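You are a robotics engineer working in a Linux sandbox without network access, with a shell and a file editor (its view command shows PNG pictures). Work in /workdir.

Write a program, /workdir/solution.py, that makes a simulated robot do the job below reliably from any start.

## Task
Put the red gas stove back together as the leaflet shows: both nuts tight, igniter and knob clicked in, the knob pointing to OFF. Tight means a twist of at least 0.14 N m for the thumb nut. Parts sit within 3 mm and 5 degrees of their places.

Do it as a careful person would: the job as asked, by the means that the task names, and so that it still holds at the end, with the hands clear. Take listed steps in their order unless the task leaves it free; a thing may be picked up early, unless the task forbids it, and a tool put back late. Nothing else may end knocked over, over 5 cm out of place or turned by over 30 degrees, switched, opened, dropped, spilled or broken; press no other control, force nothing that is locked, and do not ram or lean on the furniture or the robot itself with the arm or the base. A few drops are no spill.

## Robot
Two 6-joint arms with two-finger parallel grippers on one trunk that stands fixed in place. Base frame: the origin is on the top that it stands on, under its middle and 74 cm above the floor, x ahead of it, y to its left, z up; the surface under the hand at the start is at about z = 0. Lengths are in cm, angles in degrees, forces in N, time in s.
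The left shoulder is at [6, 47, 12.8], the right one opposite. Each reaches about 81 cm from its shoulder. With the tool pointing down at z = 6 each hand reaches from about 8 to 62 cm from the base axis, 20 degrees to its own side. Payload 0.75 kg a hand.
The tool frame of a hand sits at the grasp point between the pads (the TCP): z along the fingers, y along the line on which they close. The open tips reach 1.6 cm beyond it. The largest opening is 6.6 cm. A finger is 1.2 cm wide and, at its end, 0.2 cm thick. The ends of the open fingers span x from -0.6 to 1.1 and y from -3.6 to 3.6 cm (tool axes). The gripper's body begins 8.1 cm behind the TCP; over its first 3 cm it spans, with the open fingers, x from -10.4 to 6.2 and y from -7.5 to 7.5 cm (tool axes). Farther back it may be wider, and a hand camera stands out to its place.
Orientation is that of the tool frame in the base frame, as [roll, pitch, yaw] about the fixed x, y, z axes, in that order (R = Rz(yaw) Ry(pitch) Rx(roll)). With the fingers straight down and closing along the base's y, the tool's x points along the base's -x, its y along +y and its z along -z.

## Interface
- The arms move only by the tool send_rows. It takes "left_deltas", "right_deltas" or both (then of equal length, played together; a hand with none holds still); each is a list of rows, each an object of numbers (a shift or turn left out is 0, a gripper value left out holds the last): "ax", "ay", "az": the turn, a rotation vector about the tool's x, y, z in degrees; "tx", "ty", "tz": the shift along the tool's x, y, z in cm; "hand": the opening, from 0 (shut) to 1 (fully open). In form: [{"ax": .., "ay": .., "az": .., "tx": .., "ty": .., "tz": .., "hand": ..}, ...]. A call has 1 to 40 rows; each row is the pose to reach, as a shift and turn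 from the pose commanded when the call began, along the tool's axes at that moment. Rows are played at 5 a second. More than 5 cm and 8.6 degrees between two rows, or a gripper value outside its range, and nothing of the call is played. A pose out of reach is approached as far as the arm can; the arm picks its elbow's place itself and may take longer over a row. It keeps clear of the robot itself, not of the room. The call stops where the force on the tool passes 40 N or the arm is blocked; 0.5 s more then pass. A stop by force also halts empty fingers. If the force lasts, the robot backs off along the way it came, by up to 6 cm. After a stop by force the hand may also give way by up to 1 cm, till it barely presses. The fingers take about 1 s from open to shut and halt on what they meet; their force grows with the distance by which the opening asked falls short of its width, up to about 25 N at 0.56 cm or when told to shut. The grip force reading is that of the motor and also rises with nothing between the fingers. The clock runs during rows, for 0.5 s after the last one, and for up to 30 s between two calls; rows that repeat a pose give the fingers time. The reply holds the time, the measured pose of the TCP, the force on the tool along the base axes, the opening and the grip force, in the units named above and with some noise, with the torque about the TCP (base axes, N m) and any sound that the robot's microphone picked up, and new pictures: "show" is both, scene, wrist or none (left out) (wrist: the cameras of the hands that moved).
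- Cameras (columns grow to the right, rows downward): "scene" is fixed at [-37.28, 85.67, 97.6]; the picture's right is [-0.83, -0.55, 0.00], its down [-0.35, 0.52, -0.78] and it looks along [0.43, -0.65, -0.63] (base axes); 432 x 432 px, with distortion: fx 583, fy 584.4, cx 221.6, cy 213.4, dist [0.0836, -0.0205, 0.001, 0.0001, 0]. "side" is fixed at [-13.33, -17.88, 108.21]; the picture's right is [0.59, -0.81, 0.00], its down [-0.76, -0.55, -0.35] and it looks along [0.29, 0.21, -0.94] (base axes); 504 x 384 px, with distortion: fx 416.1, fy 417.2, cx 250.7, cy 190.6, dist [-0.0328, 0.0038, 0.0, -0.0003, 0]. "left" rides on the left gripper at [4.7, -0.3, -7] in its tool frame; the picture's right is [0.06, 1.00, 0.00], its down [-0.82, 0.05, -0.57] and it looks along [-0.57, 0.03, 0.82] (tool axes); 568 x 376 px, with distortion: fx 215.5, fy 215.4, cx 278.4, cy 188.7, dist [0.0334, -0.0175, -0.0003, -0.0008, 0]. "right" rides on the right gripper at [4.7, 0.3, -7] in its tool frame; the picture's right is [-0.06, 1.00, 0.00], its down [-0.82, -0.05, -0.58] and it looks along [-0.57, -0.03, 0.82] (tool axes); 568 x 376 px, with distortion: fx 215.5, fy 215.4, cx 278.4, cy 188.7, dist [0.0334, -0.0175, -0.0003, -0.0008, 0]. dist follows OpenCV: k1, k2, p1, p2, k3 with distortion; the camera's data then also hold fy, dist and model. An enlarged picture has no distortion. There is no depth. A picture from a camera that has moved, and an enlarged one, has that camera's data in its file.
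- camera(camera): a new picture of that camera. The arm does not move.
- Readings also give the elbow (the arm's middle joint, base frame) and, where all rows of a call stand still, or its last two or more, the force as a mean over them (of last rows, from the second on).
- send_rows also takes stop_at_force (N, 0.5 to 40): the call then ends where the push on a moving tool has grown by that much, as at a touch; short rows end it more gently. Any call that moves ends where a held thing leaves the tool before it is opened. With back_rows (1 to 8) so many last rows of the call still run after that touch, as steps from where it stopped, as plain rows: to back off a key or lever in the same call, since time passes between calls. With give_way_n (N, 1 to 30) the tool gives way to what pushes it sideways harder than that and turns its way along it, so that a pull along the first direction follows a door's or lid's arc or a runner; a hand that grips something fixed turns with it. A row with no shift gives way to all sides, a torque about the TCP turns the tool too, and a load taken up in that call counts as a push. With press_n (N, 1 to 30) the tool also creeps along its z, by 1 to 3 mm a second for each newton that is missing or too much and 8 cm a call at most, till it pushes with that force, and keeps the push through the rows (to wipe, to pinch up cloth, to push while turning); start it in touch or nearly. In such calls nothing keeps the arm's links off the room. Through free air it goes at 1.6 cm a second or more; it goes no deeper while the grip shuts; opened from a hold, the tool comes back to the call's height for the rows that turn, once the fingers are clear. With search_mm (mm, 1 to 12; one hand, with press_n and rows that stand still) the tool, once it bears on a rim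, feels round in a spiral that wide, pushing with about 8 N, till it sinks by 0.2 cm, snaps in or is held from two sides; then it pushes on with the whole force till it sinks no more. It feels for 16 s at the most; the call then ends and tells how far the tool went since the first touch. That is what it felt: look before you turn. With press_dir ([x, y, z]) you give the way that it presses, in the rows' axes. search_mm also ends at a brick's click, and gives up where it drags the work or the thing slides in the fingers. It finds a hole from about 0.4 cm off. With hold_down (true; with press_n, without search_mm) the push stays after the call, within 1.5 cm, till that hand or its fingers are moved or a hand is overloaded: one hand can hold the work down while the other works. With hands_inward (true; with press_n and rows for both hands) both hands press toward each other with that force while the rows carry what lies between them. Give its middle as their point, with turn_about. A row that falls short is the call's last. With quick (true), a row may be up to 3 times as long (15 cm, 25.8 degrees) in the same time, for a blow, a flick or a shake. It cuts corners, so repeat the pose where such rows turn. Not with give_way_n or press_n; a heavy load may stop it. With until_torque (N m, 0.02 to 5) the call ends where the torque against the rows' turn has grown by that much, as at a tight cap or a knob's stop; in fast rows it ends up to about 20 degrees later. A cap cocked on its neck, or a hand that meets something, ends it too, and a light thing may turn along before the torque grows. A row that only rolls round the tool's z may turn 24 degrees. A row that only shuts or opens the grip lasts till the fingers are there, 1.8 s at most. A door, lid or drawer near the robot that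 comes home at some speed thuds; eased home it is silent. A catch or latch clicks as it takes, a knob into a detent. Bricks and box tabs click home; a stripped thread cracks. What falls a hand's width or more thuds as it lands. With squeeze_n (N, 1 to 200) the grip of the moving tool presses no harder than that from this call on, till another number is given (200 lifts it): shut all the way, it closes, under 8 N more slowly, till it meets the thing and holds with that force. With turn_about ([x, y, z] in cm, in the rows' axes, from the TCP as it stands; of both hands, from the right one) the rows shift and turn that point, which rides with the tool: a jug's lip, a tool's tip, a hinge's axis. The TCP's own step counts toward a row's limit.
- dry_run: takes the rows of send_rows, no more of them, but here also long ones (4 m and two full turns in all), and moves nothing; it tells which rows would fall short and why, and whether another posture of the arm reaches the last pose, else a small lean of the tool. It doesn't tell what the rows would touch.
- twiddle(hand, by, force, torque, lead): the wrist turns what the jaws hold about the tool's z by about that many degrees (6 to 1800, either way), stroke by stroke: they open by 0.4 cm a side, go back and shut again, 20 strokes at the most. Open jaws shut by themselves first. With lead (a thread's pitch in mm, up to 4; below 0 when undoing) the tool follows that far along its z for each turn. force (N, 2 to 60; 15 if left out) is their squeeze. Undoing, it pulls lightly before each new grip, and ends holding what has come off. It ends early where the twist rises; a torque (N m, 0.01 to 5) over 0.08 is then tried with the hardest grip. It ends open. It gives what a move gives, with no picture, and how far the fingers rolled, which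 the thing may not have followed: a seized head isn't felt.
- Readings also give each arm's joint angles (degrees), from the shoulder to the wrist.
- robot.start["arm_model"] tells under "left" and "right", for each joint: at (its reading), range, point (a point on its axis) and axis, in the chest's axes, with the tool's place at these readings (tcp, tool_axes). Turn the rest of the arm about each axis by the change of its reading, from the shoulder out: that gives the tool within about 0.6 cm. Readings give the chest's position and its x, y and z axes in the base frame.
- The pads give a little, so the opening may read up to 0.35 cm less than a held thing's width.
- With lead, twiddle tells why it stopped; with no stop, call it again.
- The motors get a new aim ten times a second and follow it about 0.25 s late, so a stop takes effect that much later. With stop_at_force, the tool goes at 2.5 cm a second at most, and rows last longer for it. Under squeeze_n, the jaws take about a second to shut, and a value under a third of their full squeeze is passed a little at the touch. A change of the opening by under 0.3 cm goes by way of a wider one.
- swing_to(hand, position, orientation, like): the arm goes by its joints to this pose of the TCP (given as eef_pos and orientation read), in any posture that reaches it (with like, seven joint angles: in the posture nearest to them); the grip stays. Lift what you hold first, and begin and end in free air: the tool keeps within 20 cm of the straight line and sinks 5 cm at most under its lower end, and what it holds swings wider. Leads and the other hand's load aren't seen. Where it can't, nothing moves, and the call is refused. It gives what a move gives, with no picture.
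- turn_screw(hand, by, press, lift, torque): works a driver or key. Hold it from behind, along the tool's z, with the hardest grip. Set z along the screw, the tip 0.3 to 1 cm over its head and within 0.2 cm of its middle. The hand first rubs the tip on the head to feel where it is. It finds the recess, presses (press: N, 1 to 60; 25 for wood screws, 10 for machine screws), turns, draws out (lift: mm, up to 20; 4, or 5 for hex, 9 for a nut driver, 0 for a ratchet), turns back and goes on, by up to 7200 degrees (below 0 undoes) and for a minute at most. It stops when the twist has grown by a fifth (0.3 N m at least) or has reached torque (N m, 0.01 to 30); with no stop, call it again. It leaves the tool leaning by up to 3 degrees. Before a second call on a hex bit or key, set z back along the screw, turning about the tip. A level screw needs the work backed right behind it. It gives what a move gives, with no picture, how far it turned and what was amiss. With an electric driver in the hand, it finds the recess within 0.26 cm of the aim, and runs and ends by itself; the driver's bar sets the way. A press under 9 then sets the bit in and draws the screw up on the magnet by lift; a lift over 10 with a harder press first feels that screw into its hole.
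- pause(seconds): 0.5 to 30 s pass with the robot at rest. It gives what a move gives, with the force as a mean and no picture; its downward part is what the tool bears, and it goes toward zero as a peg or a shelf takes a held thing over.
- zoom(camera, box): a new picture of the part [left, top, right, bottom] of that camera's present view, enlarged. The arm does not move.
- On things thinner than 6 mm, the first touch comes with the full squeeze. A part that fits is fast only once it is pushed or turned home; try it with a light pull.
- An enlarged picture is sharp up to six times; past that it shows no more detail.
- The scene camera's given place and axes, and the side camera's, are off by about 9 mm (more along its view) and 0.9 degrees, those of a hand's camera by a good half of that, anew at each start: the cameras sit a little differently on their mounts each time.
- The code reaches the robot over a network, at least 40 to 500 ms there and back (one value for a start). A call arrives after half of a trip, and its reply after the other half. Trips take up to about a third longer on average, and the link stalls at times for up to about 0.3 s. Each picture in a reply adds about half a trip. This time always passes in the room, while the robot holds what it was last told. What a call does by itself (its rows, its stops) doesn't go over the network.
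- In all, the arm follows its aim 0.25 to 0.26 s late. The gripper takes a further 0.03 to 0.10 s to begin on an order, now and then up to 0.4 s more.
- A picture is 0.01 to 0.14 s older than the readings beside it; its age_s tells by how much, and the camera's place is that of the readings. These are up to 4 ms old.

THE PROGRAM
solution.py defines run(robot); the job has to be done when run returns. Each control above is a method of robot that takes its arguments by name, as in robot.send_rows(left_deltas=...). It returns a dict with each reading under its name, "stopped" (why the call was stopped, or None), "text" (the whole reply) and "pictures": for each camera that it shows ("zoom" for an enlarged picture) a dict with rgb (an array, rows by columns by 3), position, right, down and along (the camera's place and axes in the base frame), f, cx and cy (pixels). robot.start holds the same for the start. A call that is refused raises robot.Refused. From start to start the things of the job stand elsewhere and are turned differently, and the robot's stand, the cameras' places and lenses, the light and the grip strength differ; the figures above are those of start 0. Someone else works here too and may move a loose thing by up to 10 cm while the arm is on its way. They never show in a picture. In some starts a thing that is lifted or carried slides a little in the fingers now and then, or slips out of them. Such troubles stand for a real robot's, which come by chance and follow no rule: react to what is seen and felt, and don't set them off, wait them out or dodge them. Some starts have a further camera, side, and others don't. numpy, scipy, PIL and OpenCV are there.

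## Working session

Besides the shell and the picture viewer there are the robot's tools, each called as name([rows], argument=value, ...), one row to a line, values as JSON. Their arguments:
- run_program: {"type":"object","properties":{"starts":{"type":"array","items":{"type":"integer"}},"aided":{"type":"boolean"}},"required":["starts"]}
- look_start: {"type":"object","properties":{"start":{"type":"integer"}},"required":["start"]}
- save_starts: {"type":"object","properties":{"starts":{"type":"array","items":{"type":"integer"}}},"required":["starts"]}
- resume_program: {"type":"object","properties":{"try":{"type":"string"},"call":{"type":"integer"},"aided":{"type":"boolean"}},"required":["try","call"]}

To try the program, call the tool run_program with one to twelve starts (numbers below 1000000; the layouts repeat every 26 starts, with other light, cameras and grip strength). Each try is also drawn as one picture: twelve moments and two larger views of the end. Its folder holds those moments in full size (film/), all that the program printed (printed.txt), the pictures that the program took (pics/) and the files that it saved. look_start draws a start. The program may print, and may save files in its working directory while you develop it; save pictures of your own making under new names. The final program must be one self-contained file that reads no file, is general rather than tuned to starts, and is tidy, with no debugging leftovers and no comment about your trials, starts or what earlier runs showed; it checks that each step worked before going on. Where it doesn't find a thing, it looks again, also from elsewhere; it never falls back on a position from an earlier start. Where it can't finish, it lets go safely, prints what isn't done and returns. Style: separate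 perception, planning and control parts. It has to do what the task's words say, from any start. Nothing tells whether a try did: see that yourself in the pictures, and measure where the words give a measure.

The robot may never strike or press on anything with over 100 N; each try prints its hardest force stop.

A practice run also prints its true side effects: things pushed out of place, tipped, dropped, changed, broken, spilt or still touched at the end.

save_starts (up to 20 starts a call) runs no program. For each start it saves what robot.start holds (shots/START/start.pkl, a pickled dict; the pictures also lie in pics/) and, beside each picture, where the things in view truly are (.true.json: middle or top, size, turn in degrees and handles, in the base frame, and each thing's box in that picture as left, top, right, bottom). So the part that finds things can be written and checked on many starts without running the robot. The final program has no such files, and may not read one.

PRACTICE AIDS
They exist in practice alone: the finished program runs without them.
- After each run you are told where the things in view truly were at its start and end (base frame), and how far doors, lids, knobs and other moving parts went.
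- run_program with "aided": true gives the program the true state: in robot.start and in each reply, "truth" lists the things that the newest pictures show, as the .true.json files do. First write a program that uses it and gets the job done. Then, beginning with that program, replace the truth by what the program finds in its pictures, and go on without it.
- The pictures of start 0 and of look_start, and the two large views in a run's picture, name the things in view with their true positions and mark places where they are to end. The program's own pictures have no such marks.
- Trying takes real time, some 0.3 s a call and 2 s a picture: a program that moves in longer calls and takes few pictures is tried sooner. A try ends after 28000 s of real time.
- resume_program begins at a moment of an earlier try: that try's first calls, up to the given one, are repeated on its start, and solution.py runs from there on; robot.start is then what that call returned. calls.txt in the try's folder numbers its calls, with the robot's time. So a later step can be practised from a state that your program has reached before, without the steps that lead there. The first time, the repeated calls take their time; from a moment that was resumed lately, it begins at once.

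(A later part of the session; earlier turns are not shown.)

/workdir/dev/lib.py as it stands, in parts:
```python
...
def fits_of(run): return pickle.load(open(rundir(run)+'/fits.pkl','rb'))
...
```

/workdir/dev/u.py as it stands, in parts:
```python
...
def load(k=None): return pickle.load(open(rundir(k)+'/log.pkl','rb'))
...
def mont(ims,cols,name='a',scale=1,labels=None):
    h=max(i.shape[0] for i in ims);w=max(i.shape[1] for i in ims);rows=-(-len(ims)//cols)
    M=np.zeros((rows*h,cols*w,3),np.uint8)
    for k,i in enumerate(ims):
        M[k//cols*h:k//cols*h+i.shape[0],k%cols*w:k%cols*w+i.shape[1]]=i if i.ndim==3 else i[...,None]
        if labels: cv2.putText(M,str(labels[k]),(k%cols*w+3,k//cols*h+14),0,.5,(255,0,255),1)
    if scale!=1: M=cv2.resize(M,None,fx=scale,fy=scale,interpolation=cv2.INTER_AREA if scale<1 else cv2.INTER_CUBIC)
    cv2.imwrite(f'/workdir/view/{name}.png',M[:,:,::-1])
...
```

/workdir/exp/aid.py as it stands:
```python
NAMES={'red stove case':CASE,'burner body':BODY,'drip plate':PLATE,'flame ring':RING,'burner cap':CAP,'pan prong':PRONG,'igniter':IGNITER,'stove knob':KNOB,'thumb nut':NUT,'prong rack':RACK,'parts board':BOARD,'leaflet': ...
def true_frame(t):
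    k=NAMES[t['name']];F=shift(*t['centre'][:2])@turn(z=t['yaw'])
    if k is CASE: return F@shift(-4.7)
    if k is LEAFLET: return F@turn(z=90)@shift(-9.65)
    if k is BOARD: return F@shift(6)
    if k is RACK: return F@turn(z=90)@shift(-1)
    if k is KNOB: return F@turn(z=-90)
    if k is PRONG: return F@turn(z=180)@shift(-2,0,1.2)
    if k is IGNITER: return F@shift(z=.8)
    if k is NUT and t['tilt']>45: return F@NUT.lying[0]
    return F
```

run_program(starts=[130,131,132,133,134,135,136,137,138,139,140,143], aided=true)

```text
start 130: the program ran to its end; ended at 738 s after 284 calls; force stops 0; side effects: none; picture: runs/015_start130/film.png
truly, at the start (base frame, cm): red stove case middle [22.0, -0.4, 4.3], turned 176.0 degrees; burner body middle [11.7, 21.5, 2.4], turned 101.0 degrees; drip plate middle [34.3, 23.7, 1.0], turned 83.0 degrees; flame ring middle [17.6, 37.9, 0.9], turned -160.0 degrees; burner cap middle [37.5, -43.3, 0.8], turned 95.0 degrees; pan prong middle [36.4, -24.3, 3.4], turned -180.0 degrees; pan prong middle [36.4, -28.3, 3.4], turned -180.0 degrees; pan prong middle [36.4, -32.3, 3.4], turned -180.0 degrees; pan prong middle [36.4, -36.3, 3.4], turned -180.0 degrees; igniter middle [25.3, -30.9, 3.6], turned -91.0 degrees; stove knob middle [18.5, -21.3, 1.4], turned 19.0 degrees; thumb nut middle [22.4, -38.0, 0.8], turned 147.0 degrees; thumb nut middle [5.1, -19.1, 0.8], turned -2.0 degrees; prong rack middle [35.4, -30.3, 1.2], turned -90.0 degrees; leaflet middle [57.6, 0.4, 13.3], turned -90.0 degrees; parts board middle [25.4, -24.9, 1.0], turned -91.0 degrees
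truly, at the end (base frame, cm): red stove case middle [22.4, 1.2, 4.3], turned 178.0 degrees; burner body middle [27.1, 1.1, 5.0], turned 178.0 degrees; drip plate middle [34.3, 23.7, 1.0], turned 83.0 degrees; flame ring middle [17.6, 37.9, 0.9], turned -160.0 degrees; burner cap middle [37.5, -43.3, 0.8], turned 95.0 degrees; pan prong middle [36.4, -24.3, 3.4], turned -180.0 degrees; pan prong middle [36.4, -28.3, 3.4], turned -180.0 degrees; pan prong middle [36.4, -32.3, 3.4], turned -180.0 degrees; pan prong middle [36.4, -36.3, 3.4], turned -180.0 degrees; igniter middle [23.1, 1.2, 5.7], turned -54.0 degrees; stove knob middle [18.5, -21.3, 1.4], turned 19.0 degrees; thumb nut middle [27.3, 6.9, 3.7], turned 60.0 degrees; thumb nut middle [26.9, -4.7, 3.7], turned -151.0 degrees; prong rack middle [35.4, -30.3, 1.2], turned -90.0 degrees; parts board middle [25.4, -25.0, 1.0], turned -91.0 degrees
Trying again: the nut has come off its stud.
Trying again: the right arm stopped: stopped in row 11 (right hand): the held thing left the tool; the commanded pose is now the measured one.
Giving up: the thumb nut is nowhere to be seen. Not fitted: second nut, drip plate, flame ring, burner cap, first prong, second prong, third prong, fourth prong, knob.

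start 131: the program ran to its end; ended at 751 s after 260 calls; force stops 0; side effects: none; picture: runs/015_start131/film.png
truly, at the start (base frame, cm): red stove case middle [28.8, -10.8, 4.3], turned 85.0 degrees; burner body middle [9.3, 9.2, 2.4], turned -3.0 degrees; drip plate middle [36.4, 23.0, 1.0], turned 106.0 degrees; flame ring middle [10.4, 25.4, 0.9], turned 143.0 degrees; burner cap middle [23.3, -46.8, 0.8], turned -157.0 degrees; pan prong middle [43.2, -32.2, 3.4], turned 174.0 degrees; pan prong middle [42.8, -36.2, 3.4], turned 174.0 degrees; pan prong middle [42.3, -40.1, 3.4], turned 174.0 degrees; pan prong middle [41.9, -44.1, 3.4], turned 174.0 degrees; igniter middle [32.0, -48.1, 3.6], turned -92.0 degrees; stove knob middle [19.4, -56.5, 1.4], turned -155.0 degrees; thumb nut middle [49.4, -21.2, 0.8], turned 175.0 degrees; thumb nut middle [51.8, -36.9, 0.8], turned -47.0 degrees; parts board middle [32.3, -42.1, 1.0], turned -92.0 degrees; prong rack middle [41.6, -38.0, 1.2], turned -96.0 degrees
truly, at the end (base frame, cm): red stove case middle [25.0, -13.0, 4.3], turned 81.0 degrees; burner body middle [24.4, -17.6, 5.0], turned 81.0 degrees; drip plate middle [36.4, 23.0, 1.0], turned 106.0 degrees; flame ring middle [10.4, 25.4, 0.9], turned 143.0 degrees; burner cap middle [23.3, -46.8, 0.8], turned -157.0 degrees; pan prong middle [43.2, -32.2, 3.4], turned 174.0 degrees; pan prong middle [42.8, -36.2, 3.4], turned 174.0 degrees; pan prong middle [42.3, -40.1, 3.4], turned 174.0 degrees; pan prong middle [41.9, -44.1, 3.4], turned 174.0 degrees; igniter middle [24.9, -13.7, 5.7], turned -39.0 degrees; stove knob middle [19.4, -56.5, 1.4], turned -155.0 degrees; thumb nut middle [18.6, -16.8, 3.7], turned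 -58.0 degrees; thumb nut middle [30.1, -18.5, 3.7], turned 159.0 degrees; parts board middle [32.3, -42.1, 1.0], turned -92.0 degrees; prong rack middle [41.6, -38.0, 1.2], turned -96.0 degrees
Trying again: the nut has come off its stud.
Trying again: the place for the thumb nut is not to be seen.
Giving up: the right arm stopped: stopped in row 9 (right hand): the held thing left the tool; the commanded pose is now the measured one. Not fitted: second nut, drip plate, flame ring, burner cap, first prong, second prong, third prong, fourth prong, knob.

start 132: the program ran to its end; ended at 427 s after 152 calls; force stops 2, the hardest at 40 N; side effects: none; picture: runs/015_start132/film.png
truly, at the start (base frame, cm): red stove case middle [36.8, -1.6, 4.3], turned -78.0 degrees; burner body middle [10.4, 27.4, 2.4], turned -77.0 degrees; drip plate middle [40.5, 36.2, 1.0], turned -5.0 degrees; flame ring middle [20.1, 46.1, 0.9], turned 134.0 degrees; burner cap middle [15.2, -5.6, 0.8], turned 80.0 degrees; pan prong middle [42.0, -28.7, 3.4], turned -163.0 degrees; pan prong middle [43.2, -32.5, 3.4], turned -163.0 degrees; pan prong middle [44.4, -36.4, 3.4], turned -163.0 degrees; pan prong middle [45.6, -40.2, 3.4], turned -163.0 degrees; igniter middle [27.2, -34.9, 3.6], turned -96.0 degrees; stove knob middle [12.6, -34.0, 1.4], turned 49.0 degrees; thumb nut middle [11.2, -22.0, 0.8], turned 152.0 degrees; thumb nut middle [17.0, -17.2, 0.8], turned -149.0 degrees; parts board middle [27.8, -28.9, 1.0], turned -96.0 degrees; prong rack middle [42.9, -34.8, 1.2], turned -73.0 degrees; leaflet middle [62.9, 0.0, 13.3], turned -90.0 degrees
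truly, at the end (base frame, cm): red stove case middle [40.2, -6.4, 5.9], turned -79.0 degrees; burner body middle [39.4, -1.9, 6.8], turned -79.0 degrees; drip plate middle [40.5, 36.2, 1.0], turned -5.0 degrees; flame ring middle [20.1, 46.1, 0.9], turned 134.0 degrees; burner cap middle [15.2, -5.6, 0.8], turned 80.0 degrees; pan prong middle [42.0, -28.7, 3.4], turned -163.0 degrees; pan prong middle [43.2, -32.5, 3.4], turned -163.0 degrees; pan prong middle [44.4, -36.4, 3.4], turned -163.0 degrees; pan prong middle [45.6, -40.2, 3.4], turned -163.0 degrees; igniter middle [40.2, -5.7, 7.3], turned -65.0 degrees; stove knob middle [12.6, -34.0, 1.4], turned 49.0 degrees; thumb nut middle [33.6, -2.9, 6.2], turned -76.0 degrees; thumb nut middle [17.0, -17.2, 0.8], turned -149.0 degrees; parts board middle [27.8, -28.9, 1.0], turned -96.0 degrees; leaflet middle [64.2, -0.1, 13.3], turned -87.0 degrees; prong rack middle [42.9, -34.8, 1.2], turned -73.0 degrees
Trying again: the nut has come off its stud.
Giving up: the right arm stopped: stopped in row 6 (right hand): the force on the tool passed its limit at 40 N (the readings are from after the stop); the commanded pose is now the measured one. Not fitted: first nut, second nut, drip plate, flame ring, burner cap, first prong, second prong, third prong, fourth prong, knob.
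FAILED Trouble('the right arm stopped: stopped in row 6 (right hand): the force on the tool passed its limit at 40 N (the readings are from after the stop); the commanded pose is now the measured one')

start 133: the program ran to its end; ended at 502 s after 159 calls; force stops 0; side effects: none; picture: runs/015_start133/film.png
truly, at the start (base frame, cm): red stove case middle [35.2, 2.0, 4.3], turned 81.0 degrees; burner body middle [3.6, 15.1, 2.4], turned 172.0 degrees; drip plate middle [36.6, 34.6, 1.0], turned -148.0 degrees; flame ring middle [7.1, 30.1, 0.9], turned 61.0 degrees; burner cap middle [15.0, -20.9, 0.8], turned 176.0 degrees; pan prong middle [43.9, -29.7, 3.4], turned 164.0 degrees; pan prong middle [42.8, -33.6, 3.4], turned 164.0 degrees; pan prong middle [41.8, -37.4, 3.4], turned 164.0 degrees; pan prong middle [40.7, -41.3, 3.4], turned 164.0 degrees; igniter middle [30.4, -38.4, 3.6], turned -70.0 degrees; stove knob middle [17.6, -36.0, 1.4], turned -82.0 degrees; thumb nut middle [25.4, -20.7, 0.8], turned -166.0 degrees; thumb nut middle [34.9, -19.8, 0.8], turned -92.0 degrees; leaflet middle [60.5, -3.9, 13.3], turned -89.0 degrees; parts board middle [28.3, -32.8, 1.0], turned -70.0 degrees; prong rack middle [41.3, -35.2, 1.2], turned -106.0 degrees
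truly, at the end (base frame, cm): red stove case middle [34.5, 0.3, 4.3], turned 76.0 degrees; burner body middle [33.3, -4.3, 5.0], turned -104.0 degrees; drip plate middle [36.6, 34.6, 1.0], turned -148.0 degrees; flame ring middle [7.1, 30.1, 0.9], turned 61.0 degrees; burner cap middle [15.0, -20.9, 0.8], turned 176.0 degrees; pan prong middle [43.9, -29.7, 3.4], turned 164.0 degrees; pan prong middle [42.8, -33.6, 3.4], turned 164.0 degrees; pan prong middle [41.8, -37.4, 3.4], turned 164.0 degrees; pan prong middle [40.7, -41.3, 3.4], turned 164.0 degrees; igniter middle [34.4, -0.4, 5.7], turned -29.0 degrees; stove knob middle [17.6, -36.0, 1.4], turned -82.0 degrees; thumb nut middle [39.0, -5.7, 3.7], turned -33.0 degrees; thumb nut middle [34.9, -19.8, 0.8], turned -92.0 degrees; parts board middle [28.4, -32.8, 1.0], turned -69.0 degrees; prong rack middle [41.3, -35.2, 1.2], turned -106.0 degrees
Trying again: the nut has come off its stud.
Trying again: the place for the thumb nut is not to be seen.
Giving up: the right arm stopped: stopped in row 6 (right hand): the held thing left the tool; the commanded pose is now the measured one. Not fitted: first nut, second nut, drip plate, flame ring, burner cap, first prong, second prong, third prong, fourth prong, knob.

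start 134: the program ran to its end; ended at 688 s after 204 calls; force stops 0; side effects: none; picture: runs/015_start134/film.png
truly, at the start (base frame, cm): red stove case middle [36.7, 8.6, 4.3], turned -86.0 degrees; burner body middle [21.4, 35.1, 2.4], turned -70.0 degrees; drip plate middle [43.0, 39.9, 1.0], turned 160.0 degrees; flame ring middle [24.8, 55.0, 0.9], turned -73.0 degrees; burner cap middle [17.8, -14.5, 0.8], turned -92.0 degrees; pan prong middle [43.6, -16.5, 3.4], turned 179.0 degrees; pan prong middle [43.6, -20.5, 3.4], turned 179.0 degrees; pan prong middle [43.6, -24.5, 3.4], turned 179.0 degrees; pan prong middle [43.5, -28.5, 3.4], turned 179.0 degrees; igniter middle [27.3, -24.7, 3.6], turned -103.0 degrees; stove knob middle [15.6, -27.6, 1.4], turned 158.0 degrees; thumb nut middle [30.6, -30.2, 0.8], turned -154.0 degrees; thumb nut middle [20.8, 0.1, 0.8], turned -165.0 degrees; parts board middle [28.6, -18.8, 1.0], turned -103.0 degrees; prong rack middle [42.6, -22.5, 1.2], turned -91.0 degrees; leaflet middle [61.9, 4.3, 13.3], turned -90.0 degrees
truly, at the end (base frame, cm): red stove case middle [38.9, 8.9, 4.3], turned -94.0 degrees; burner body middle [39.2, 13.5, 5.0], turned -93.0 degrees; drip plate middle [43.0, 39.9, 1.0], turned 160.0 degrees; flame ring middle [24.8, 55.0, 0.9], turned -73.0 degrees; burner cap middle [17.8, -14.5, 0.8], turned -92.0 degrees; pan prong middle [43.6, -16.5, 3.4], turned 179.0 degrees; pan prong middle [43.6, -20.5, 3.4], turned 179.0 degrees; pan prong middle [43.6, -24.5, 3.4], turned 179.0 degrees; pan prong middle [43.5, -28.5, 3.4], turned 179.0 degrees; igniter middle [39.0, 9.6, 5.7], turned -124.0 degrees; stove knob middle [15.6, -27.6, 1.4], turned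 158.0 degrees; thumb nut middle [33.4, 13.9, 3.7], turned 171.0 degrees; thumb nut middle [20.8, 0.1, 0.8], turned -165.0 degrees; prong rack middle [42.6, -22.5, 1.2], turned -91.0 degrees; parts board middle [28.7, -18.8, 1.0], turned -102.0 degrees
Trying again: the nut has come off its stud.
Trying again: the left arm stopped: stopped in row 1 (left hand): the held thing left the tool; the commanded pose is now the measured one.
Giving up: the thumb nut is nowhere to be seen. Not fitted: first nut, second nut, drip plate, flame ring, burner cap, first prong, second prong, third prong, fourth prong, knob.

start 135: the program ran to its end; ended at 294 s after 68 calls; force stops 0; side effects: gs burner is still touched; picture: runs/015_start135/film.png
truly, at the start (base frame, cm): red stove case middle [22.6, 13.0, 4.3], turned -91.0 degrees; burner body middle [-7.5, 18.4, 2.4], turned 170.0 degrees; drip plate middle [38.9, 44.2, 1.0], turned -93.0 degrees; flame ring middle [4.4, 32.6, 0.9], turned -63.0 degrees; burner cap middle [13.1, -27.8, 0.8], turned 6.0 degrees; pan prong middle [41.8, -15.3, 3.4], turned 170.0 degrees; pan prong middle [41.1, -19.2, 3.4], turned 170.0 degrees; pan prong middle [40.4, -23.2, 3.4], turned 170.0 degrees; pan prong middle [39.6, -27.1, 3.4], turned 170.0 degrees; igniter middle [20.5, -24.1, 3.6], turned -90.0 degrees; stove knob middle [20.3, -34.5, 1.4], turned -136.0 degrees; thumb nut middle [31.0, -7.2, 0.8], turned -17.0 degrees; thumb nut middle [14.8, -8.1, 0.8], turned -165.0 degrees; leaflet middle [52.9, 10.0, 13.3], turned -90.0 degrees; prong rack middle [39.7, -21.0, 1.2], turned -100.0 degrees; parts board middle [20.6, -18.1, 1.0], turned -90.0 degrees
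truly, at the end (base frame, cm): red stove case middle [22.6, 13.0, 4.3], turned -91.0 degrees; burner body middle [30.4, 53.6, 18.8], turned -15.0 degrees; drip plate middle [38.9, 44.2, 1.0], turned -93.0 degrees; flame ring middle [4.4, 32.6, 0.9], turned -63.0 degrees; burner cap middle [13.1, -27.8, 0.8], turned 6.0 degrees; pan prong middle [41.8, -15.3, 3.4], turned 170.0 degrees; pan prong middle [41.1, -19.2, 3.4], turned 170.0 degrees; pan prong middle [40.4, -23.2, 3.4], turned 170.0 degrees; pan prong middle [39.6, -27.1, 3.4], turned 170.0 degrees; igniter middle [22.6, 13.7, 5.7], turned -76.0 degrees; stove knob middle [20.3, -34.5, 1.4], turned -136.0 degrees; thumb nut middle [31.0, -7.2, 0.8], turned -17.0 degrees; thumb nut middle [14.8, -8.1, 0.8], turned -165.0 degrees; prong rack middle [39.7, -21.0, 1.2], turned -100.0 degrees; parts board middle [20.6, -18.1, 1.0], turned -90.0 degrees
Trying again: no free way for the left arm.
Giving up: no free way for the left arm. Not fitted: burner body, first nut, second nut, drip plate, flame ring, burner cap, first prong, second prong, third prong, fourth prong, knob.

start 136: the program ran to its end; ended at 1137 s after 263 calls; force stops 0; side effects: none; picture: runs/015_start136/film.png
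truly, at the start (base frame, cm): red stove case middle [37.6, -3.0, 4.3], turned 99.0 degrees; burner body middle [25.7, 23.9, 2.4], turned 166.0 degrees; drip plate middle [45.9, 31.4, 1.0], turned 16.0 degrees; flame ring middle [15.7, 10.3, 0.9], turned 70.0 degrees; burner cap middle [14.8, 0.2, 0.8], turned -101.0 degrees; pan prong middle [42.0, -25.3, 3.4], turned -173.0 degrees; pan prong middle [42.5, -29.2, 3.4], turned -173.0 degrees; pan prong middle [43.0, -33.2, 3.4], turned -173.0 degrees; pan prong middle [43.4, -37.2, 3.4], turned -173.0 degrees; igniter middle [24.3, -41.5, 3.6], turned -110.0 degrees; stove knob middle [28.7, -49.6, 1.4], turned 120.0 degrees; thumb nut middle [14.0, -20.5, 0.8], turned -127.0 degrees; thumb nut middle [19.5, -18.3, 0.8], turned 109.0 degrees; parts board middle [26.4, -35.9, 1.0], turned -110.0 degrees; prong rack middle [41.7, -31.3, 1.2], turned -83.0 degrees; leaflet middle [62.9, -5.0, 13.3], turned -90.0 degrees
truly, at the end (base frame, cm): red stove case middle [37.4, -3.2, 4.3], turned 98.0 degrees; burner body middle [37.9, -7.8, 5.0], turned 98.0 degrees; drip plate middle [45.9, 31.4, 1.0], turned 16.0 degrees; flame ring middle [15.7, 10.3, 0.9], turned 70.0 degrees; burner cap middle [14.8, 0.2, 0.8], turned -101.0 degrees; pan prong middle [42.0, -25.3, 3.4], turned -173.0 degrees; pan prong middle [42.5, -29.2, 3.4], turned -173.0 degrees; pan prong middle [43.0, -33.2, 3.4], turned -173.0 degrees; pan prong middle [43.4, -37.2, 3.4], turned -173.0 degrees; igniter middle [37.5, -3.9, 5.7], turned -67.0 degrees; stove knob middle [28.7, -49.6, 1.4], turned 120.0 degrees; thumb nut middle [14.0, -20.5, 0.8], turned -127.0 degrees; thumb nut middle [42.5, -7.7, 3.9], turned 21.0 degrees; parts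 board middle [26.4, -35.9, 1.0], turned -110.0 degrees; prong rack middle [41.7, -31.3, 1.2], turned -83.0 degrees
Trying again: the right arm stopped: stopped in row 8 (right hand): the held thing left the tool; the commanded pose is now the measured one.
Trying again: the nut has come off its stud.
Trying again: the stove is nowhere to be seen.
Giving up: the stove is nowhere to be seen. Not fitted: first nut, second nut, drip plate, flame ring, burner cap, first prong, second prong, third prong, fourth prong, knob.

start 137: the program ran to its end; ended at 399 s after 158 calls; force stops 0; side effects: none; picture: runs/015_start137/film.png
truly, at the start (base frame, cm): red stove case middle [30.0, -2.8, 4.3], turned 91.0 degrees; burner body middle [11.2, 8.9, 2.4], turned 174.0 degrees; drip plate middle [31.1, 26.5, 1.0], turned -83.0 degrees; flame ring middle [35.9, 46.6, 0.9], turned -171.0 degrees; burner cap middle [-0.1, -15.4, 0.8], turned 175.0 degrees; pan prong middle [43.9, -23.8, 3.4], turned 173.0 degrees; pan prong middle [43.4, -27.8, 3.4], turned 173.0 degrees; pan prong middle [42.9, -31.8, 3.4], turned 173.0 degrees; pan prong middle [42.5, -35.7, 3.4], turned 173.0 degrees; igniter middle [26.4, -35.5, 3.6], turned -120.0 degrees; stove knob middle [38.9, -45.1, 1.4], turned -82.0 degrees; thumb nut middle [10.3, -14.9, 0.8], turned -50.0 degrees; thumb nut middle [18.9, -36.7, 0.8], turned -119.0 degrees; prong rack middle [42.2, -29.7, 1.2], turned -97.0 degrees; parts board middle [29.3, -30.3, 1.0], turned -120.0 degrees; leaflet middle [57.1, 5.7, 13.3], turned -90.0 degrees
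truly, at the end (base frame, cm): red stove case middle [29.8, -4.5, 4.3], turned 87.0 degrees; burner body middle [29.6, -9.2, 5.0], turned 87.0 degrees; drip plate middle [31.1, 26.5, 1.0], turned -83.0 degrees; flame ring middle [35.9, 46.6, 0.9], turned -171.0 degrees; burner cap middle [-0.1, -15.4, 0.8], turned 175.0 degrees; pan prong middle [43.9, -23.8, 3.4], turned 173.0 degrees; pan prong middle [43.4, -27.8, 3.4], turned 173.0 degrees; pan prong middle [42.9, -31.8, 3.4], turned 173.0 degrees; pan prong middle [42.5, -35.7, 3.4], turned 173.0 degrees; igniter middle [29.8, -5.2, 5.7], turned -93.0 degrees; stove knob middle [38.9, -45.1, 1.4], turned -82.0 degrees; thumb nut middle [10.3, -14.9, 0.8], turned -50.0 degrees; thumb nut middle [35.3, -9.6, 3.7], turned 53.0 degrees; parts board middle [29.4, -30.3, 1.0], turned -119.0 degrees; prong rack middle [42.2, -29.7, 1.2], turned -97.0 degrees
Trying again: the nut has come off its stud.
Trying again: the place for the thumb nut is not to be seen.
Giving up: the right arm stopped: stopped in row 7 (right hand): the held thing left the tool; the commanded pose is now the measured one. Not fitted: first nut, second nut, drip plate, flame ring, burner cap, first prong, second prong, third prong, fourth prong, knob.

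start 138: the program ran to its end; ended at 392 s after 147 calls; force stops 0; side effects: none; picture: runs/015_start138/film.png
truly, at the start (base frame, cm): red stove case middle [33.0, 0.2, 4.3], turned -90.0 degrees; burner body middle [15.5, 29.5, 2.4], turned 28.0 degrees; drip plate middle [38.9, 30.2, 1.0], turned -6.0 degrees; flame ring middle [14.8, 3.3, 0.9], turned -76.0 degrees; burner cap middle [10.6, -10.0, 0.8], turned 152.0 degrees; pan prong middle [44.1, -19.5, 3.4], turned 177.0 degrees; pan prong middle [43.9, -23.5, 3.4], turned 177.0 degrees; pan prong middle [43.8, -27.5, 3.4], turned 177.0 degrees; pan prong middle [43.6, -31.5, 3.4], turned 177.0 degrees; igniter middle [30.8, -32.4, 3.6], turned -106.0 degrees; stove knob middle [13.9, -20.9, 1.4], turned -149.0 degrees; thumb nut middle [48.1, -6.2, 0.8], turned 138.0 degrees; thumb nut middle [19.9, -43.4, 0.8], turned -5.0 degrees; parts board middle [32.5, -26.7, 1.0], turned -106.0 degrees; prong rack middle [42.9, -25.5, 1.2], turned -93.0 degrees
truly, at the end (base frame, cm): red stove case middle [34.1, -0.2, 4.3], turned -93.0 degrees; burner body middle [34.3, 4.5, 5.0], turned 87.0 degrees; drip plate middle [38.9, 30.2, 1.0], turned -6.0 degrees; flame ring middle [14.8, 3.3, 0.9], turned -76.0 degrees; burner cap middle [10.6, -10.0, 0.8], turned 152.0 degrees; pan prong middle [44.1, -19.5, 3.4], turned 177.0 degrees; pan prong middle [43.9, -23.5, 3.4], turned 177.0 degrees; pan prong middle [43.8, -27.5, 3.4], turned 177.0 degrees; pan prong middle [43.6, -31.5, 3.4], turned 177.0 degrees; igniter middle [34.1, 0.5, 5.7], turned -78.0 degrees; stove knob middle [13.9, -20.9, 1.4], turned -149.0 degrees; thumb nut middle [48.1, -6.2, 0.8], turned 138.0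 degrees; thumb nut middle [28.5, 4.7, 3.7], turned -159.0 degrees; parts board middle [32.5, -26.6, 1.0], turned -106.0 degrees; prong rack middle [42.9, -25.5, 1.2], turned -93.0 degrees
WRONG board
Trying again: the nut has come off its stud.
Giving up: the right arm stopped: stopped in row 6 (right hand): the held thing left the tool; the commanded pose is now the measured one. Not fitted: first nut, second nut, drip plate, flame ring, burner cap, first prong, second prong, third prong, fourth prong, knob.

start 139: the program ran to its end; ended at 491 s after 168 calls; force stops 0; side effects: none; picture: runs/015_start139/film.png
truly, at the start (base frame, cm): red stove case middle [27.6, 7.8, 4.3], turned 18.0 degrees; burner body middle [0.5, 19.6, 2.4], turned 65.0 degrees; drip plate middle [40.6, 43.0, 1.0], turned 61.0 degrees; flame ring middle [20.5, 42.6, 0.9], turned -101.0 degrees; burner cap middle [9.0, -22.5, 0.8], turned -166.0 degrees; pan prong middle [38.1, -14.1, 3.4], turned -166.0 degrees; pan prong middle [39.1, -17.9, 3.4], turned -166.0 degrees; pan prong middle [40.0, -21.8, 3.4], turned -166.0 degrees; pan prong middle [41.0, -25.7, 3.4], turned -166.0 degrees; igniter middle [24.6, -26.6, 3.6], turned -94.0 degrees; stove knob middle [29.5, -43.3, 1.4], turned 118.0 degrees; thumb nut middle [37.9, -35.9, 0.8], turned -108.0 degrees; thumb nut middle [15.4, -14.7, 0.8], turned -69.0 degrees; prong rack middle [38.6, -20.1, 1.2], turned -76.0 degrees; parts board middle [24.9, -20.6, 1.0], turned -94.0 degrees; leaflet middle [57.9, 5.0, 13.3], turned -90.0 degrees
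truly, at the end (base frame, cm): red stove case middle [28.6, 8.4, 4.3], turned 18.0 degrees; burner body middle [24.2, 6.9, 5.0], turned 18.0 degrees; drip plate middle [40.6, 43.0, 1.0], turned 61.0 degrees; flame ring middle [20.5, 42.6, 0.9], turned -101.0 degrees; burner cap middle [9.0, -22.5, 0.8], turned -166.0 degrees; pan prong middle [38.1, -14.1, 3.4], turned -166.0 degrees; pan prong middle [39.1, -17.9, 3.4], turned -166.0 degrees; pan prong middle [40.0, -21.8, 3.4], turned -166.0 degrees; pan prong middle [41.0, -25.7, 3.4], turned -166.0 degrees; igniter middle [28.0, 8.2, 5.7], turned -86.0 degrees; stove knob middle [29.5, -43.3, 1.4], turned 118.0 degrees; thumb nut middle [37.9, -35.9, 0.8], turned -108.0 degrees; thumb nut middle [26.0, 1.4, 3.7], turned 169.0 degrees; parts board middle [25.0, -20.6, 1.0], turned -93.0 degrees; prong rack middle [38.6, -20.1, 1.2], turned -76.0 degrees
Trying again: the nut has come off its stud.
Giving up: the right arm stopped: stopped in row 7 (right hand): the held thing left the tool; the commanded pose is now the measured one. Not fitted: first nut, second nut, drip plate, flame ring, burner cap, first prong, second prong, third prong, fourth prong, knob.

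start 140: the program ran to its end; ended at 394 s after 155 calls; force stops 0; side effects: none; picture: runs/015_start140/film.png
truly, at the start (base frame, cm): red stove case middle [21.9, 8.4, 4.3], turned -179.0 degrees; burner body middle [17.7, 61.6, 2.4], turned -174.0 degrees; drip plate middle [24.9, 34.5, 1.0], turned -23.0 degrees; flame ring middle [4.5, 27.2, 0.9], turned -32.0 degrees; burner cap middle [9.6, -12.3, 0.8], turned -160.0 degrees; pan prong middle [31.9, -7.5, 3.4], turned -177.0 degrees; pan prong middle [32.1, -11.5, 3.4], turned -177.0 degrees; pan prong middle [32.4, -15.4, 3.4], turned -177.0 degrees; pan prong middle [32.6, -19.4, 3.4], turned -177.0 degrees; igniter middle [17.8, -28.4, 3.6], turned -96.0 degrees; stove knob middle [32.9, -26.4, 1.4], turned 129.0 degrees; thumb nut middle [16.6, -8.2, 0.8], turned 52.0 degrees; thumb nut middle [20.7, -37.8, 0.8], turned 134.0 degrees; prong rack middle [31.3, -13.5, 1.2], turned -87.0 degrees; leaflet middle [50.9, 7.4, 13.3], turned -86.0 degrees; parts board middle [18.4, -22.4, 1.0], turned -96.0 degrees
truly, at the end (base frame, cm): red stove case middle [22.2, 8.2, 4.3], turned -179.0 degrees; burner body middle [26.9, 8.2, 5.0], turned -179.0 degrees; drip plate middle [24.9, 34.5, 1.0], turned -23.0 degrees; flame ring middle [4.5, 27.2, 0.9], turned -32.0 degrees; burner cap middle [9.6, -12.3, 0.8], turned -160.0 degrees; pan prong middle [31.9, -7.5, 3.4], turned -177.0 degrees; pan prong middle [32.1, -11.5, 3.4], turned -177.0 degrees; pan prong middle [32.4, -15.4, 3.4], turned -177.0 degrees; pan prong middle [32.6, -19.4, 3.4], turned -177.0 degrees; igniter middle [22.9, 8.2, 5.7], turned -74.0 degrees; stove knob middle [32.9, -26.4, 1.4], turned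 129.0 degrees; thumb nut middle [26.8, 14.1, 3.7], turned -69.0 degrees; thumb nut middle [20.7, -37.8, 0.8], turned 134.0 degrees; parts board middle [18.4, -22.5, 1.0], turned -96.0 degrees
Trying again: the nut has come off its stud.
Trying again: the place for the thumb nut is not to be seen.
Giving up: the left arm stopped: stopped in row 6 (left hand): the held thing left the tool; the commanded pose is now the measured one. Not fitted: first nut, second nut, drip plate, flame ring, burner cap, first prong, second prong, third prong, fourth prong, knob.

start 143: the program ran to its end; ended at 892 s after 296 calls; force stops 0; side effects: none; picture: runs/015_start143/film.png
truly, at the start (base frame, cm): red stove case middle [32.2, 5.1, 4.3], turned -89.0 degrees; burner body middle [4.1, 20.3, 2.4], turned -176.0 degrees; drip plate middle [41.9, 34.5, 1.0], turned 54.0 degrees; flame ring middle [23.3, 39.1, 0.9], turned -28.0 degrees; burner cap middle [3.4, -23.1, 0.8], turned -131.0 degrees; pan prong middle [43.5, -20.5, 3.4], turned 178.0 degrees; pan prong middle [43.3, -24.5, 3.4], turned 178.0 degrees; pan prong middle [43.2, -28.5, 3.4], turned 178.0 degrees; pan prong middle [43.0, -32.5, 3.4], turned 178.0 degrees; igniter middle [33.1, -40.7, 3.6], turned -95.0 degrees; stove knob middle [23.9, -29.2, 1.4], turned -85.0 degrees; thumb nut middle [19.3, -14.4, 0.8], turned -118.0 degrees; thumb nut middle [14.5, -22.5, 0.8], turned 1.0 degrees; leaflet middle [60.9, -3.8, 13.3], turned -89.0 degrees; prong rack middle [42.2, -26.5, 1.2], turned -92.0 degrees; parts board middle [33.6, -34.7, 1.0], turned -95.0 degrees
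truly, at the end (base frame, cm): red stove case middle [25.0, 7.0, 4.3], turned -67.0 degrees; burner body middle [23.1, 11.3, 5.0], turned -66.0 degrees; drip plate middle [41.9, 34.5, 1.0], turned 54.0 degrees; flame ring middle [23.3, 39.1, 0.9], turned -28.0 degrees; burner cap middle [3.4, -23.1, 0.8], turned -131.0 degrees; pan prong middle [43.5, -20.5, 3.4], turned 178.0 degrees; pan prong middle [43.3, -24.5, 3.4], turned 178.0 degrees; pan prong middle [43.2, -28.5, 3.4], turned 178.0 degrees; pan prong middle [43.0, -32.5, 3.4], turned 178.0 degrees; igniter middle [24.7, 7.7, 5.7], turned -20.0 degrees; stove knob middle [23.9, -29.2, 1.4], turned -85.0 degrees; thumb nut middle [28.5, 13.6, 3.7], turned 149.0 degrees; thumb nut middle [17.8, 9.0, 3.7], turned -43.0 degrees; parts board middle [33.6, -34.7, 1.0], turned -95.0 degrees; prong rack middle [42.2, -26.5, 1.2], turned -92.0 degrees
Trying again: the nut has come off its stud.
Trying again: the place for the thumb nut is not to be seen.
Giving up: the left arm stopped: stopped in row 10 (left hand): the held thing left the tool; the commanded pose is now the measured one. Not fitted: second nut, drip plate, flame ring, burner cap, first prong, second prong, third prong, fourth prong, knob.
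```

```bash
cd /workdir/runs; for d in 015_*; do echo "== $d"; grep -m3 -E "TROUBLE|screw_down" $d/dev.txt | cut -c1-260; done; cd ../dev; python3 - <<'E'
from u import *
for s in (132,137,139):
    L=load(f'015_start{s}');o=[]
    for i,e in enumerate(L):
        a=e['args'];k=[x for x in a if x.endswith('deltas')]
        if k and abs(a[k[0]][-1]['az']-70)<.01: h=k[0][:-7];o.append('%.2f'%e['r'][h+'_width'])
    print(s,' '.join(o))
E
```

```text
== 015_start130
 157   413   screw_down 0.07 0.06 0.04 0.03 0.07 0.04 0.06 0.04 0.05 0.09 0.06 0.00 0.07 0.08 0.01 0.08 0.01 0.03 0.02 0.05 0.12 0.07 0.05 0.06 0.02 0.04 0.09 0.16 1.53 1.49
 242   582 TROUBLE the nut has come off its stud 0.04 -0.01 0.04 0.06 0.02 0.01 0.10 0.04 -0.01 0.05 0.05 0.01 0.02 0.02 0.02 0.08 0.07 0.01 0.09 0.05 0.09 0.05 0.06 0.00 0.05 0.07 0.00 0.20 0.18
 252   608 TROUBLE the right arm stopped: stopped in row 11 (right hand): the held thing left the tool; the commanded pose is now the measured one 0.04 -0.01 0.04 0.06 0.02 0.01 0.10 0.04 -0.01 0.05 0.05 0.01 0.02 0.02 0.02 0.08 0.07 0.01 0.09 0.05 0.09 0.05 0
== 015_start131
 154   452   screw_down 0.03 0.08 0.05 0.04 0.08 0.04 0.04 0.08 0.07 0.04 0.07 0.07 0.10 0.04 0.03 0.05 0.09 0.01 0.06 0.08 0.07 0.09 0.05 0.06 0.07 0.05 0.08 0.12 0.75 1.14
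 247   705 TROUBLE the nut has come off its stud 0.00 0.01 0.09 0.02 0.05 0.02 0.02 -0.05 -0.03 0.04 0.00 0.06 0.01 -0.01 0.06 0.00 0.04 0.05 0.10 0.10 0.06 -0.02 0.04 0.01 0.05 0.02 0.03 0.04 0.09 0.22
 257   730 TROUBLE the place for the thumb nut is not to be seen 0.00 0.01 0.09 0.02 0.05 0.02 0.02 -0.05 -0.03 0.04 0.00 0.06 0.01 -0.01 0.06 0.00 0.04 0.05 0.10 0.10 0.06 -0.02 0.04 0.01 0.05 0.02 0.03 0.04 0.09 0.22
== 015_start132
 149   422 TROUBLE the nut has come off its stud 0.07 0.03 0.02 0.08 0.05 0.05 0.04 0.02 0.09 0.05 0.05 0.05 0.03 0.03 0.02 0.06 0.05 0.04 0.05 0.08 0.07 0.04 0.02 0.01 0.07 0.06 0.06 0.07 0.19 0.13
 151   425 TROUBLE the right arm stopped: stopped in row 6 (right hand): the force on the tool passed its limit at 40 N (the readings are from after the stop); the commanded pose is now the measured one 0.07 0.03 0.02 0.08 0.05 0.05 0.04 0.02 0.09 0.05 0.05 0.
 152   427 TROUBLE the right arm stopped: stopped in row 6 (right hand): the force on the tool passed its limit at 40 N (the readings are from after the stop); the commanded pose is now the measured one 0.07 0.03 0.02 0.08 0.05 0.05 0.04 0.02 0.09 0.05 0.05 0.
== 015_start133
 147   453 TROUBLE the nut has come off its stud 0.06 0.04 0.07 0.03 0.05 0.02 0.04 0.09 0.05 0.03 0.02 0.04 -0.02 0.05 0.11 0.05 0.07 0.05 0.02 0.04 0.07 0.04 0.04 0.03 0.05 0.06 0.08 0.04 0.04 1.56
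 156   480 TROUBLE the place for the thumb nut is not to be seen 0.06 0.04 0.07 0.03 0.05 0.02 0.04 0.09 0.05 0.03 0.02 0.04 -0.02 0.05 0.11 0.05 0.07 0.05 0.02 0.04 0.07 0.04 0.04 0.03 0.05 0.06 0.08 0.04 0.04 1.56
 158   497 TROUBLE the right arm stopped: stopped in row 6 (right hand): the held thing left the tool; the commanded pose is now the measured one 0.06 0.04 0.07 0.03 0.05 0.02 0.04 0.09 0.05 0.03 0.02 0.04 -0.02 0.05 0.11 0.05 0.07 0.05 0.02 0.04 0.07 0.04 0.0
== 015_start134
 161   491 TROUBLE the nut has come off its stud 0.03 0.05 0.03 0.05 0.10 0.09 0.03 0.09 0.10 0.09 0.09 0.10 0.07 0.05 0.11 0.07 0.07 0.07 0.08 0.01 0.07 0.11 0.01 0.06 0.09 0.10 0.04 0.20 0.27 0.11
 172   542 TROUBLE the left arm stopped: stopped in row 1 (left hand): the held thing left the tool; the commanded pose is now the measured one 0.03 0.05 0.03 0.05 0.10 0.09 0.03 0.09 0.10 0.09 0.09 0.10 0.07 0.05 0.11 0.07 0.07 0.07 0.08 0.01 0.07 0.11 0.01 0
 203   664 TROUBLE the thumb nut is nowhere to be seen 0.03 0.05 0.03 0.05 0.10 0.09 0.03 0.09 0.10 0.09 0.09 0.10 0.07 0.05 0.11 0.07 0.07 0.07 0.08 0.01 0.07 0.11 0.01 0.06 0.09 0.10 0.04 0.20 0.27 0.11
== 015_start135
  66   265 TROUBLE no free way for the left arm 
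  67   271 TROUBLE no free way for the left arm 
== 015_start136
  60   200 TROUBLE the right arm stopped: stopped in row 8 (right hand): the held thing left the tool; the commanded pose is now the measured one 
 104   319 TROUBLE the nut has come off its stud 0.02 0.01
 232   954 TROUBLE the stove is nowhere to be seen 0.02 0.01
== 015_start137
 145   358 TROUBLE the nut has come off its stud 0.03 0.04 0.06 0.06 0.06 0.05 0.07 0.06 0.06 0.06 0.03 0.00 0.05 0.11 0.07 0.04 0.06 0.02 0.06 0.03 0.02 0.04 0.03 0.05 0.03 0.06 0.02 0.20 0.12 1.19
 155   379 TROUBLE the place for the thumb nut is not to be seen 0.03 0.04 0.06 0.06 0.06 0.05 0.07 0.06 0.06 0.06 0.03 0.00 0.05 0.11 0.07 0.04 0.06 0.02 0.06 0.03 0.02 0.04 0.03 0.05 0.03 0.06 0.02 0.20 0.12 1.19
 157   395 TROUBLE the right arm stopped: stopped in row 7 (right hand): the held thing left the tool; the commanded pose is now the measured one 0.03 0.04 0.06 0.06 0.06 0.05 0.07 0.06 0.06 0.06 0.03 0.00 0.05 0.11 0.07 0.04 0.06 0.02 0.06 0.03 0.02 0.04 0.03
== 015_start138
 144   384 TROUBLE the nut has come off its stud 0.04 0.02 0.06 0.06 0.07 0.07 0.04 0.03 0.01 0.06 0.04 0.04 0.05 0.04 0.09 0.07 0.04 0.08 0.04 0.02 0.05 0.03 0.11 0.03 0.04 0.05 0.03 0.12 0.06 0.34
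 146   386 TROUBLE the right arm stopped: stopped in row 6 (right hand): the held thing left the tool; the commanded pose is now the measured one 0.04 0.02 0.06 0.06 0.07 0.07 0.04 0.03 0.01 0.06 0.04 0.04 0.05 0.04 0.09 0.07 0.04 0.08 0.04 0.02 0.05 0.03 0.11
== 015_start139
 165   483 TROUBLE the nut has come off its stud 0.04 0.06 0.01 0.10 0.07 0.04 0.03 0.03 0.07 0.03 0.09 0.05 0.05 0.00 0.07 0.03 0.06 -0.01 -0.01 0.09 0.06 0.02 0.03 0.04 0.04 0.00 -0.01 0.18 0.41
 167   486 TROUBLE the right arm stopped: stopped in row 7 (right hand): the held thing left the tool; the commanded pose is now the measured one 0.04 0.06 0.01 0.10 0.07 0.04 0.03 0.03 0.07 0.03 0.09 0.05 0.05 0.00 0.07 0.03 0.06 -0.01 -0.01 0.09 0.06 0.02 0.
== 015_start140
 141   352 TROUBLE the nut has come off its stud 0.06 0.12 0.09 0.05 0.08 0.01 0.05 0.06 0.00 0.11 0.02 0.05 0.07 0.04 0.04 0.06 0.03 0.06 0.09 0.04 0.07 0.02 0.01 -0.03 0.11 0.10 0.00 0.12 0.31 0.14
 152   375 TROUBLE the place for the thumb nut is not to be seen 0.06 0.12 0.09 0.05 0.08 0.01 0.05 0.06 0.00 0.11 0.02 0.05 0.07 0.04 0.04 0.06 0.03 0.06 0.09 0.04 0.07 0.02 0.01 -0.03 0.11 0.10 0.00 0.12 0.31 0.14
 154   390 TROUBLE the left arm stopped: stopped in row 6 (left hand): the held thing left the tool; the commanded pose is now the measured one 0.06 0.12 0.09 0.05 0.08 0.01 0.05 0.06 0.00 0.11 0.02 0.05 0.07 0.04 0.04 0.06 0.03 0.06 0.09 0.04 0.07 0.02 0.01 -
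== 015_start143
 168   515   screw_down 0.06 0.02 0.10 0.02 0.08 0.07 0.08 0.04 0.06 0.09 0.01 -0.02 0.02 0.08 -0.02 0.10 0.04 0.02 0.01 0.02 -0.02 0.10 0.08 0.08 0.08 0.07 0.08 0.07 0.41 0.37
 283   819 TROUBLE the nut has come off its stud 0.08 0.03 0.08 0.04 0.08 0.04 0.06 0.02 0.02 0.06 0.10 0.02 0.05 0.07 0.04 0.09 0.05 0.10 0.12 0.06 0.00 0.04 0.05 0.03 0.03 0.05 0.04 0.09 0.08 0.76
 293   854 TROUBLE the place for the thumb nut is not to be seen 0.08 0.03 0.08 0.04 0.08 0.04 0.06 0.02 0.02 0.06 0.10 0.02 0.05 0.07 0.04 0.09 0.05 0.10 0.12 0.06 0.00 0.04 0.05 0.03 0.03 0.05 0.04 0.09 0.08 0.76
132 2.00 2.02 2.04 2.08 2.07 2.06 2.09 2.06 2.06 2.10 2.04 2.02 2.03 1.97 2.03 2.01 2.02 2.01 2.06 2.07 2.07 2.05 2.12 2.09 2.07 2.05 2.03 2.02 2.07 1.66
137 2.10 2.10 2.11 2.08 1.99 1.99 2.01 1.99 2.01 2.02 1.99 2.01 2.01 2.03 2.03 2.03 2.03 2.04 2.05 2.06 2.07 2.09 2.11 2.07 2.08 2.07 2.02 1.97 2.07 1.71
139 2.01 2.03 2.00 2.03 1.99 1.98 2.04 2.02 2.02 2.00 2.01 2.00 2.00 2.01 2.00 2.01 2.02 2.00 2.01 2.00 2.03 2.03 2.01 2.00 1.99 2.04 2.00 2.08 1.60
```

```bash
cd /workdir/runs; grep -h "heard" 015_*/dev.txt | grep -o "heard: [a-z ]*" | sort | uniq -c; echo; sed -n '/take body/,$p' 015_start135/dev.txt | cut -c1-170 | head -20; echo; awk '$1>=50 && $1<=108' 015_start136/dev.txt | cut -c1-200 | grep -v "  settle\|  land" ; sed -n 136,146p 015_start137/calls.txt | cut -c1-150
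```

```text
     19 heard: snap
     12 heard: snap w 

  58   231 take body left lean 0 cost 0.2 to stove
  60   255   fit 11 body 0.78/218 [0.07 0.37 -0.04|0.0 -0.1 -0.1] z -0.04
  63   261   settle [-0.01 0.05 0.08]
  64   261   fit 12 body 0.88/350 [0.03 -0.01 0.01|-0.0 -0.1 0.1] z -0.03
  66   265   take True width 5.58
  66   265 put body left
  66   265 TROUBLE no free way for the left arm 
  66   265 recover body TRUE [ -0.2 -30.2   4.4] foot 2.0 yaw -99 tilt 0
  67   271 put body left
  67   271 TROUBLE no free way for the left arm 

  50   172   fit 17 stove 0.73/794 [0.04 -0.10 -0.01|-0.1 -0.1 -0.0] z -0.00
  51   172   fit 18 body 0.85/442 [-0.01 0.07 -0.03|-0.1 0.0 0.0] z 2.56
  51   172   misfit body 0.08 0.1
  51   172   fit 19 body 0.84/442 [-0.01 0.07 -0.02|-0.1 0.0 0.0] z 2.57
  51   172   release body True [0.07 0.00 -0.02|-0.0 0.0 179.7] TRUE [-0.   0.1  5. ] foot 2.6 yaw 0 tilt 0
  51   172 take nut right lean 0 cost 0.4 to stove
  53   187   fit 20 nut 0.89/63 [-0.04 0.12 -0.00|-0.0 0.0 -0.0] z -0.00
  57   192   fit 21 nut 0.80/353 [-0.01 0.01 0.04|-0.1 0.1 0.0] z 0.04
  59   197   take True width 2.08
  59   197 put nut right
  60   200   !! right stopped in row 8 (right hand): the held thing left the tool; the commanded pose is now the measured one stopped in row 8 (right hand): the held thing left the tool; the commanded
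  60   200 TROUBLE the right arm stopped: stopped in row 8 (right hand): the held thing left the tool; the commanded pose is now the measured one 
  60   200 recover nut TRUE [-7.7 19.7  2.4] foot 1.6 yaw 10 tilt 1
  63   204 look_round nut
  64   205   rivals nut 1 0.45(21,-16,0) 0.42(21,-16,-8) 0.36(22,-16,-150) 0.34(20,-17,22)
  64   205 take nut right lean 0 cost 0.4 to stove
  65   209   fit 22 nut 0.64/61 [0.06 -0.00 0.03|-0.0 0.0 -0.0] z 0.03
  72   219   fit 23 nut 0.32/357 [0.05 0.05 -0.04|-0.0 -0.1 0.0] z -0.02
  78   228   fit 24 nut 0.34/357 [0.04 0.06 -0.03|0.0 0.0 -0.0] z -0.04
  80   234   take True width 2.22
  80   234 put nut right
  81   239   fit 25 stove 0.75/518 [-0.02 -0.10 0.07|0.4 0.3 0.2] z 0.07
  82   239   fit 26 nut 0.40/317 [-0.02 -0.01 -0.00|-0.4 0.5 0.0] z 6.64
  82   239   fit 27 nut 0.40/430 [0.24 0.28 -0.28|10.3 -11.9 -0.1] z 6.37
  82   239   held nut True [0.00 0.01 0.00|-0.0 0.6 0.0]
  83   260   fit 28 stove 0.69/484 [-0.01 -0.02 -0.02|0.3 0.3 -0.0] z 0.05
  84   260   fit 29 nut 0.36/332 [-0.01 0.04 0.05|0.8 -0.7 -0.0] z 4.57
  84   260   fit 30 nut 0.42/463 [0.31 0.36 -0.38|13.0 -13.1 -0.3] z 4.14
  84   260   held nut True [0.01 0.04 -0.05|-0.1 -1.1 0.0]
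  96   300   sink [-0.70 -0.73 0.26][6.3, 7.1, -2.5]
  97   302   press 5 z 3.59 
  97   302   put []
  99   306   fit 31 stove 0.56/555 [-0.08 -0.05 -0.01|0.3 0.1 -0.1] z 0.03
 100   306   fit 32 nut 0.24/336 [0.04 0.00 0.10|1.5 -3.7 -0.0] z 3.48
 100   306   misfit nut inf inf
 104   319 TROUBLE the nut has come off its stud 0.02 0.01
 104   319 recover nut TRUE [-0.5 -4.4  3.9] foot 2.5 yaw -77 tilt 90
 105   319 look_round nut
 106   323   rivals stove 1 0.68(38,-7,99) 0.36(38,-7,-82) 0.28(38,-7,9) 0.06(40,-8,174)
 106   323 take nut right lean 0 cost 0.3 to stove
 107   329   fit 33 stove 0.71/564 [-0.03 -0.06 0.00|0.3 0.1 0.1] z 0.00
 107   329   fit 34 nut 0.13/61 [-0.13 -0.05 -0.06|0.0 -0.0 -0.0] z 3.32
 108   329 look_round nut
136 337.3 s send_rows
137 339.0 s send_rows
138 340.8 s send_rows
139 342.6 s send_rows
140 344.3 s send_rows
141 346.1 s send_rows
142 350.4 s zoom
143 354.4 s send_rows
144 355.8 s send_rows
145 357.6 s send_rows
146 357.6 s camera
```

```bash
cd /workdir/dev; python3 - <<'E'
from lib import *
E={e['n']:e for e in fits_of('015_start136')}
mont([E[n]['rgb'] for n in (21,23,26,34)],4,labels=(21,23,26,34),scale=.75)
L=load('015_start136')
for i in (58,59,60,61,62,63):
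    e=L[i];r=e['r'];print(i+1,e['name'],r.get('time_s'),r.get('right_eef_pos'),r.get('right_width'),r.get('right_grasp_force'),[(t['centre'],t['tilt']) for t in r.get('truth',()) if t['name']=='thumb nut'],len(e['args'].get('right_deltas',())))
E
```

```text
59 send_rows 196.7 [19.76, -17.94, 4.11] 2.08 29.0 [([14.0, -20.5, 0.8], 0), ([19.7, -18.1, 2.4], 1)] 7
60 send_rows 200.2 [23.43, -14.42, 16.68] 0.0 23.2 [([14.0, -20.5, 0.8], 0), ([20.7, -16.8, 1.0], 90)] 19
61 send_rows 201.6 [23.11, -14.66, 16.57] 3.39 0.1 [([14.0, -20.5, 0.8], 0), ([20.7, -16.8, 1.0], 90)] 2
62 send_rows 203.8 [22.73, -15.19, 20.66] 3.39 0.1 [([14.0, -20.5, 0.8], 0), ([20.7, -16.8, 1.0], 90)] 8
63 camera None None None None [([14.0, -20.5, 0.8], 0), ([20.7, -16.8, 1.0], 90)] 0
64 send_rows 205.4 [20.35, -20.13, 21.0] 6.61 0.1 [([14.0, -20.5, 0.8], 0), ([20.7, -16.8, 1.0], 90)] 4
```

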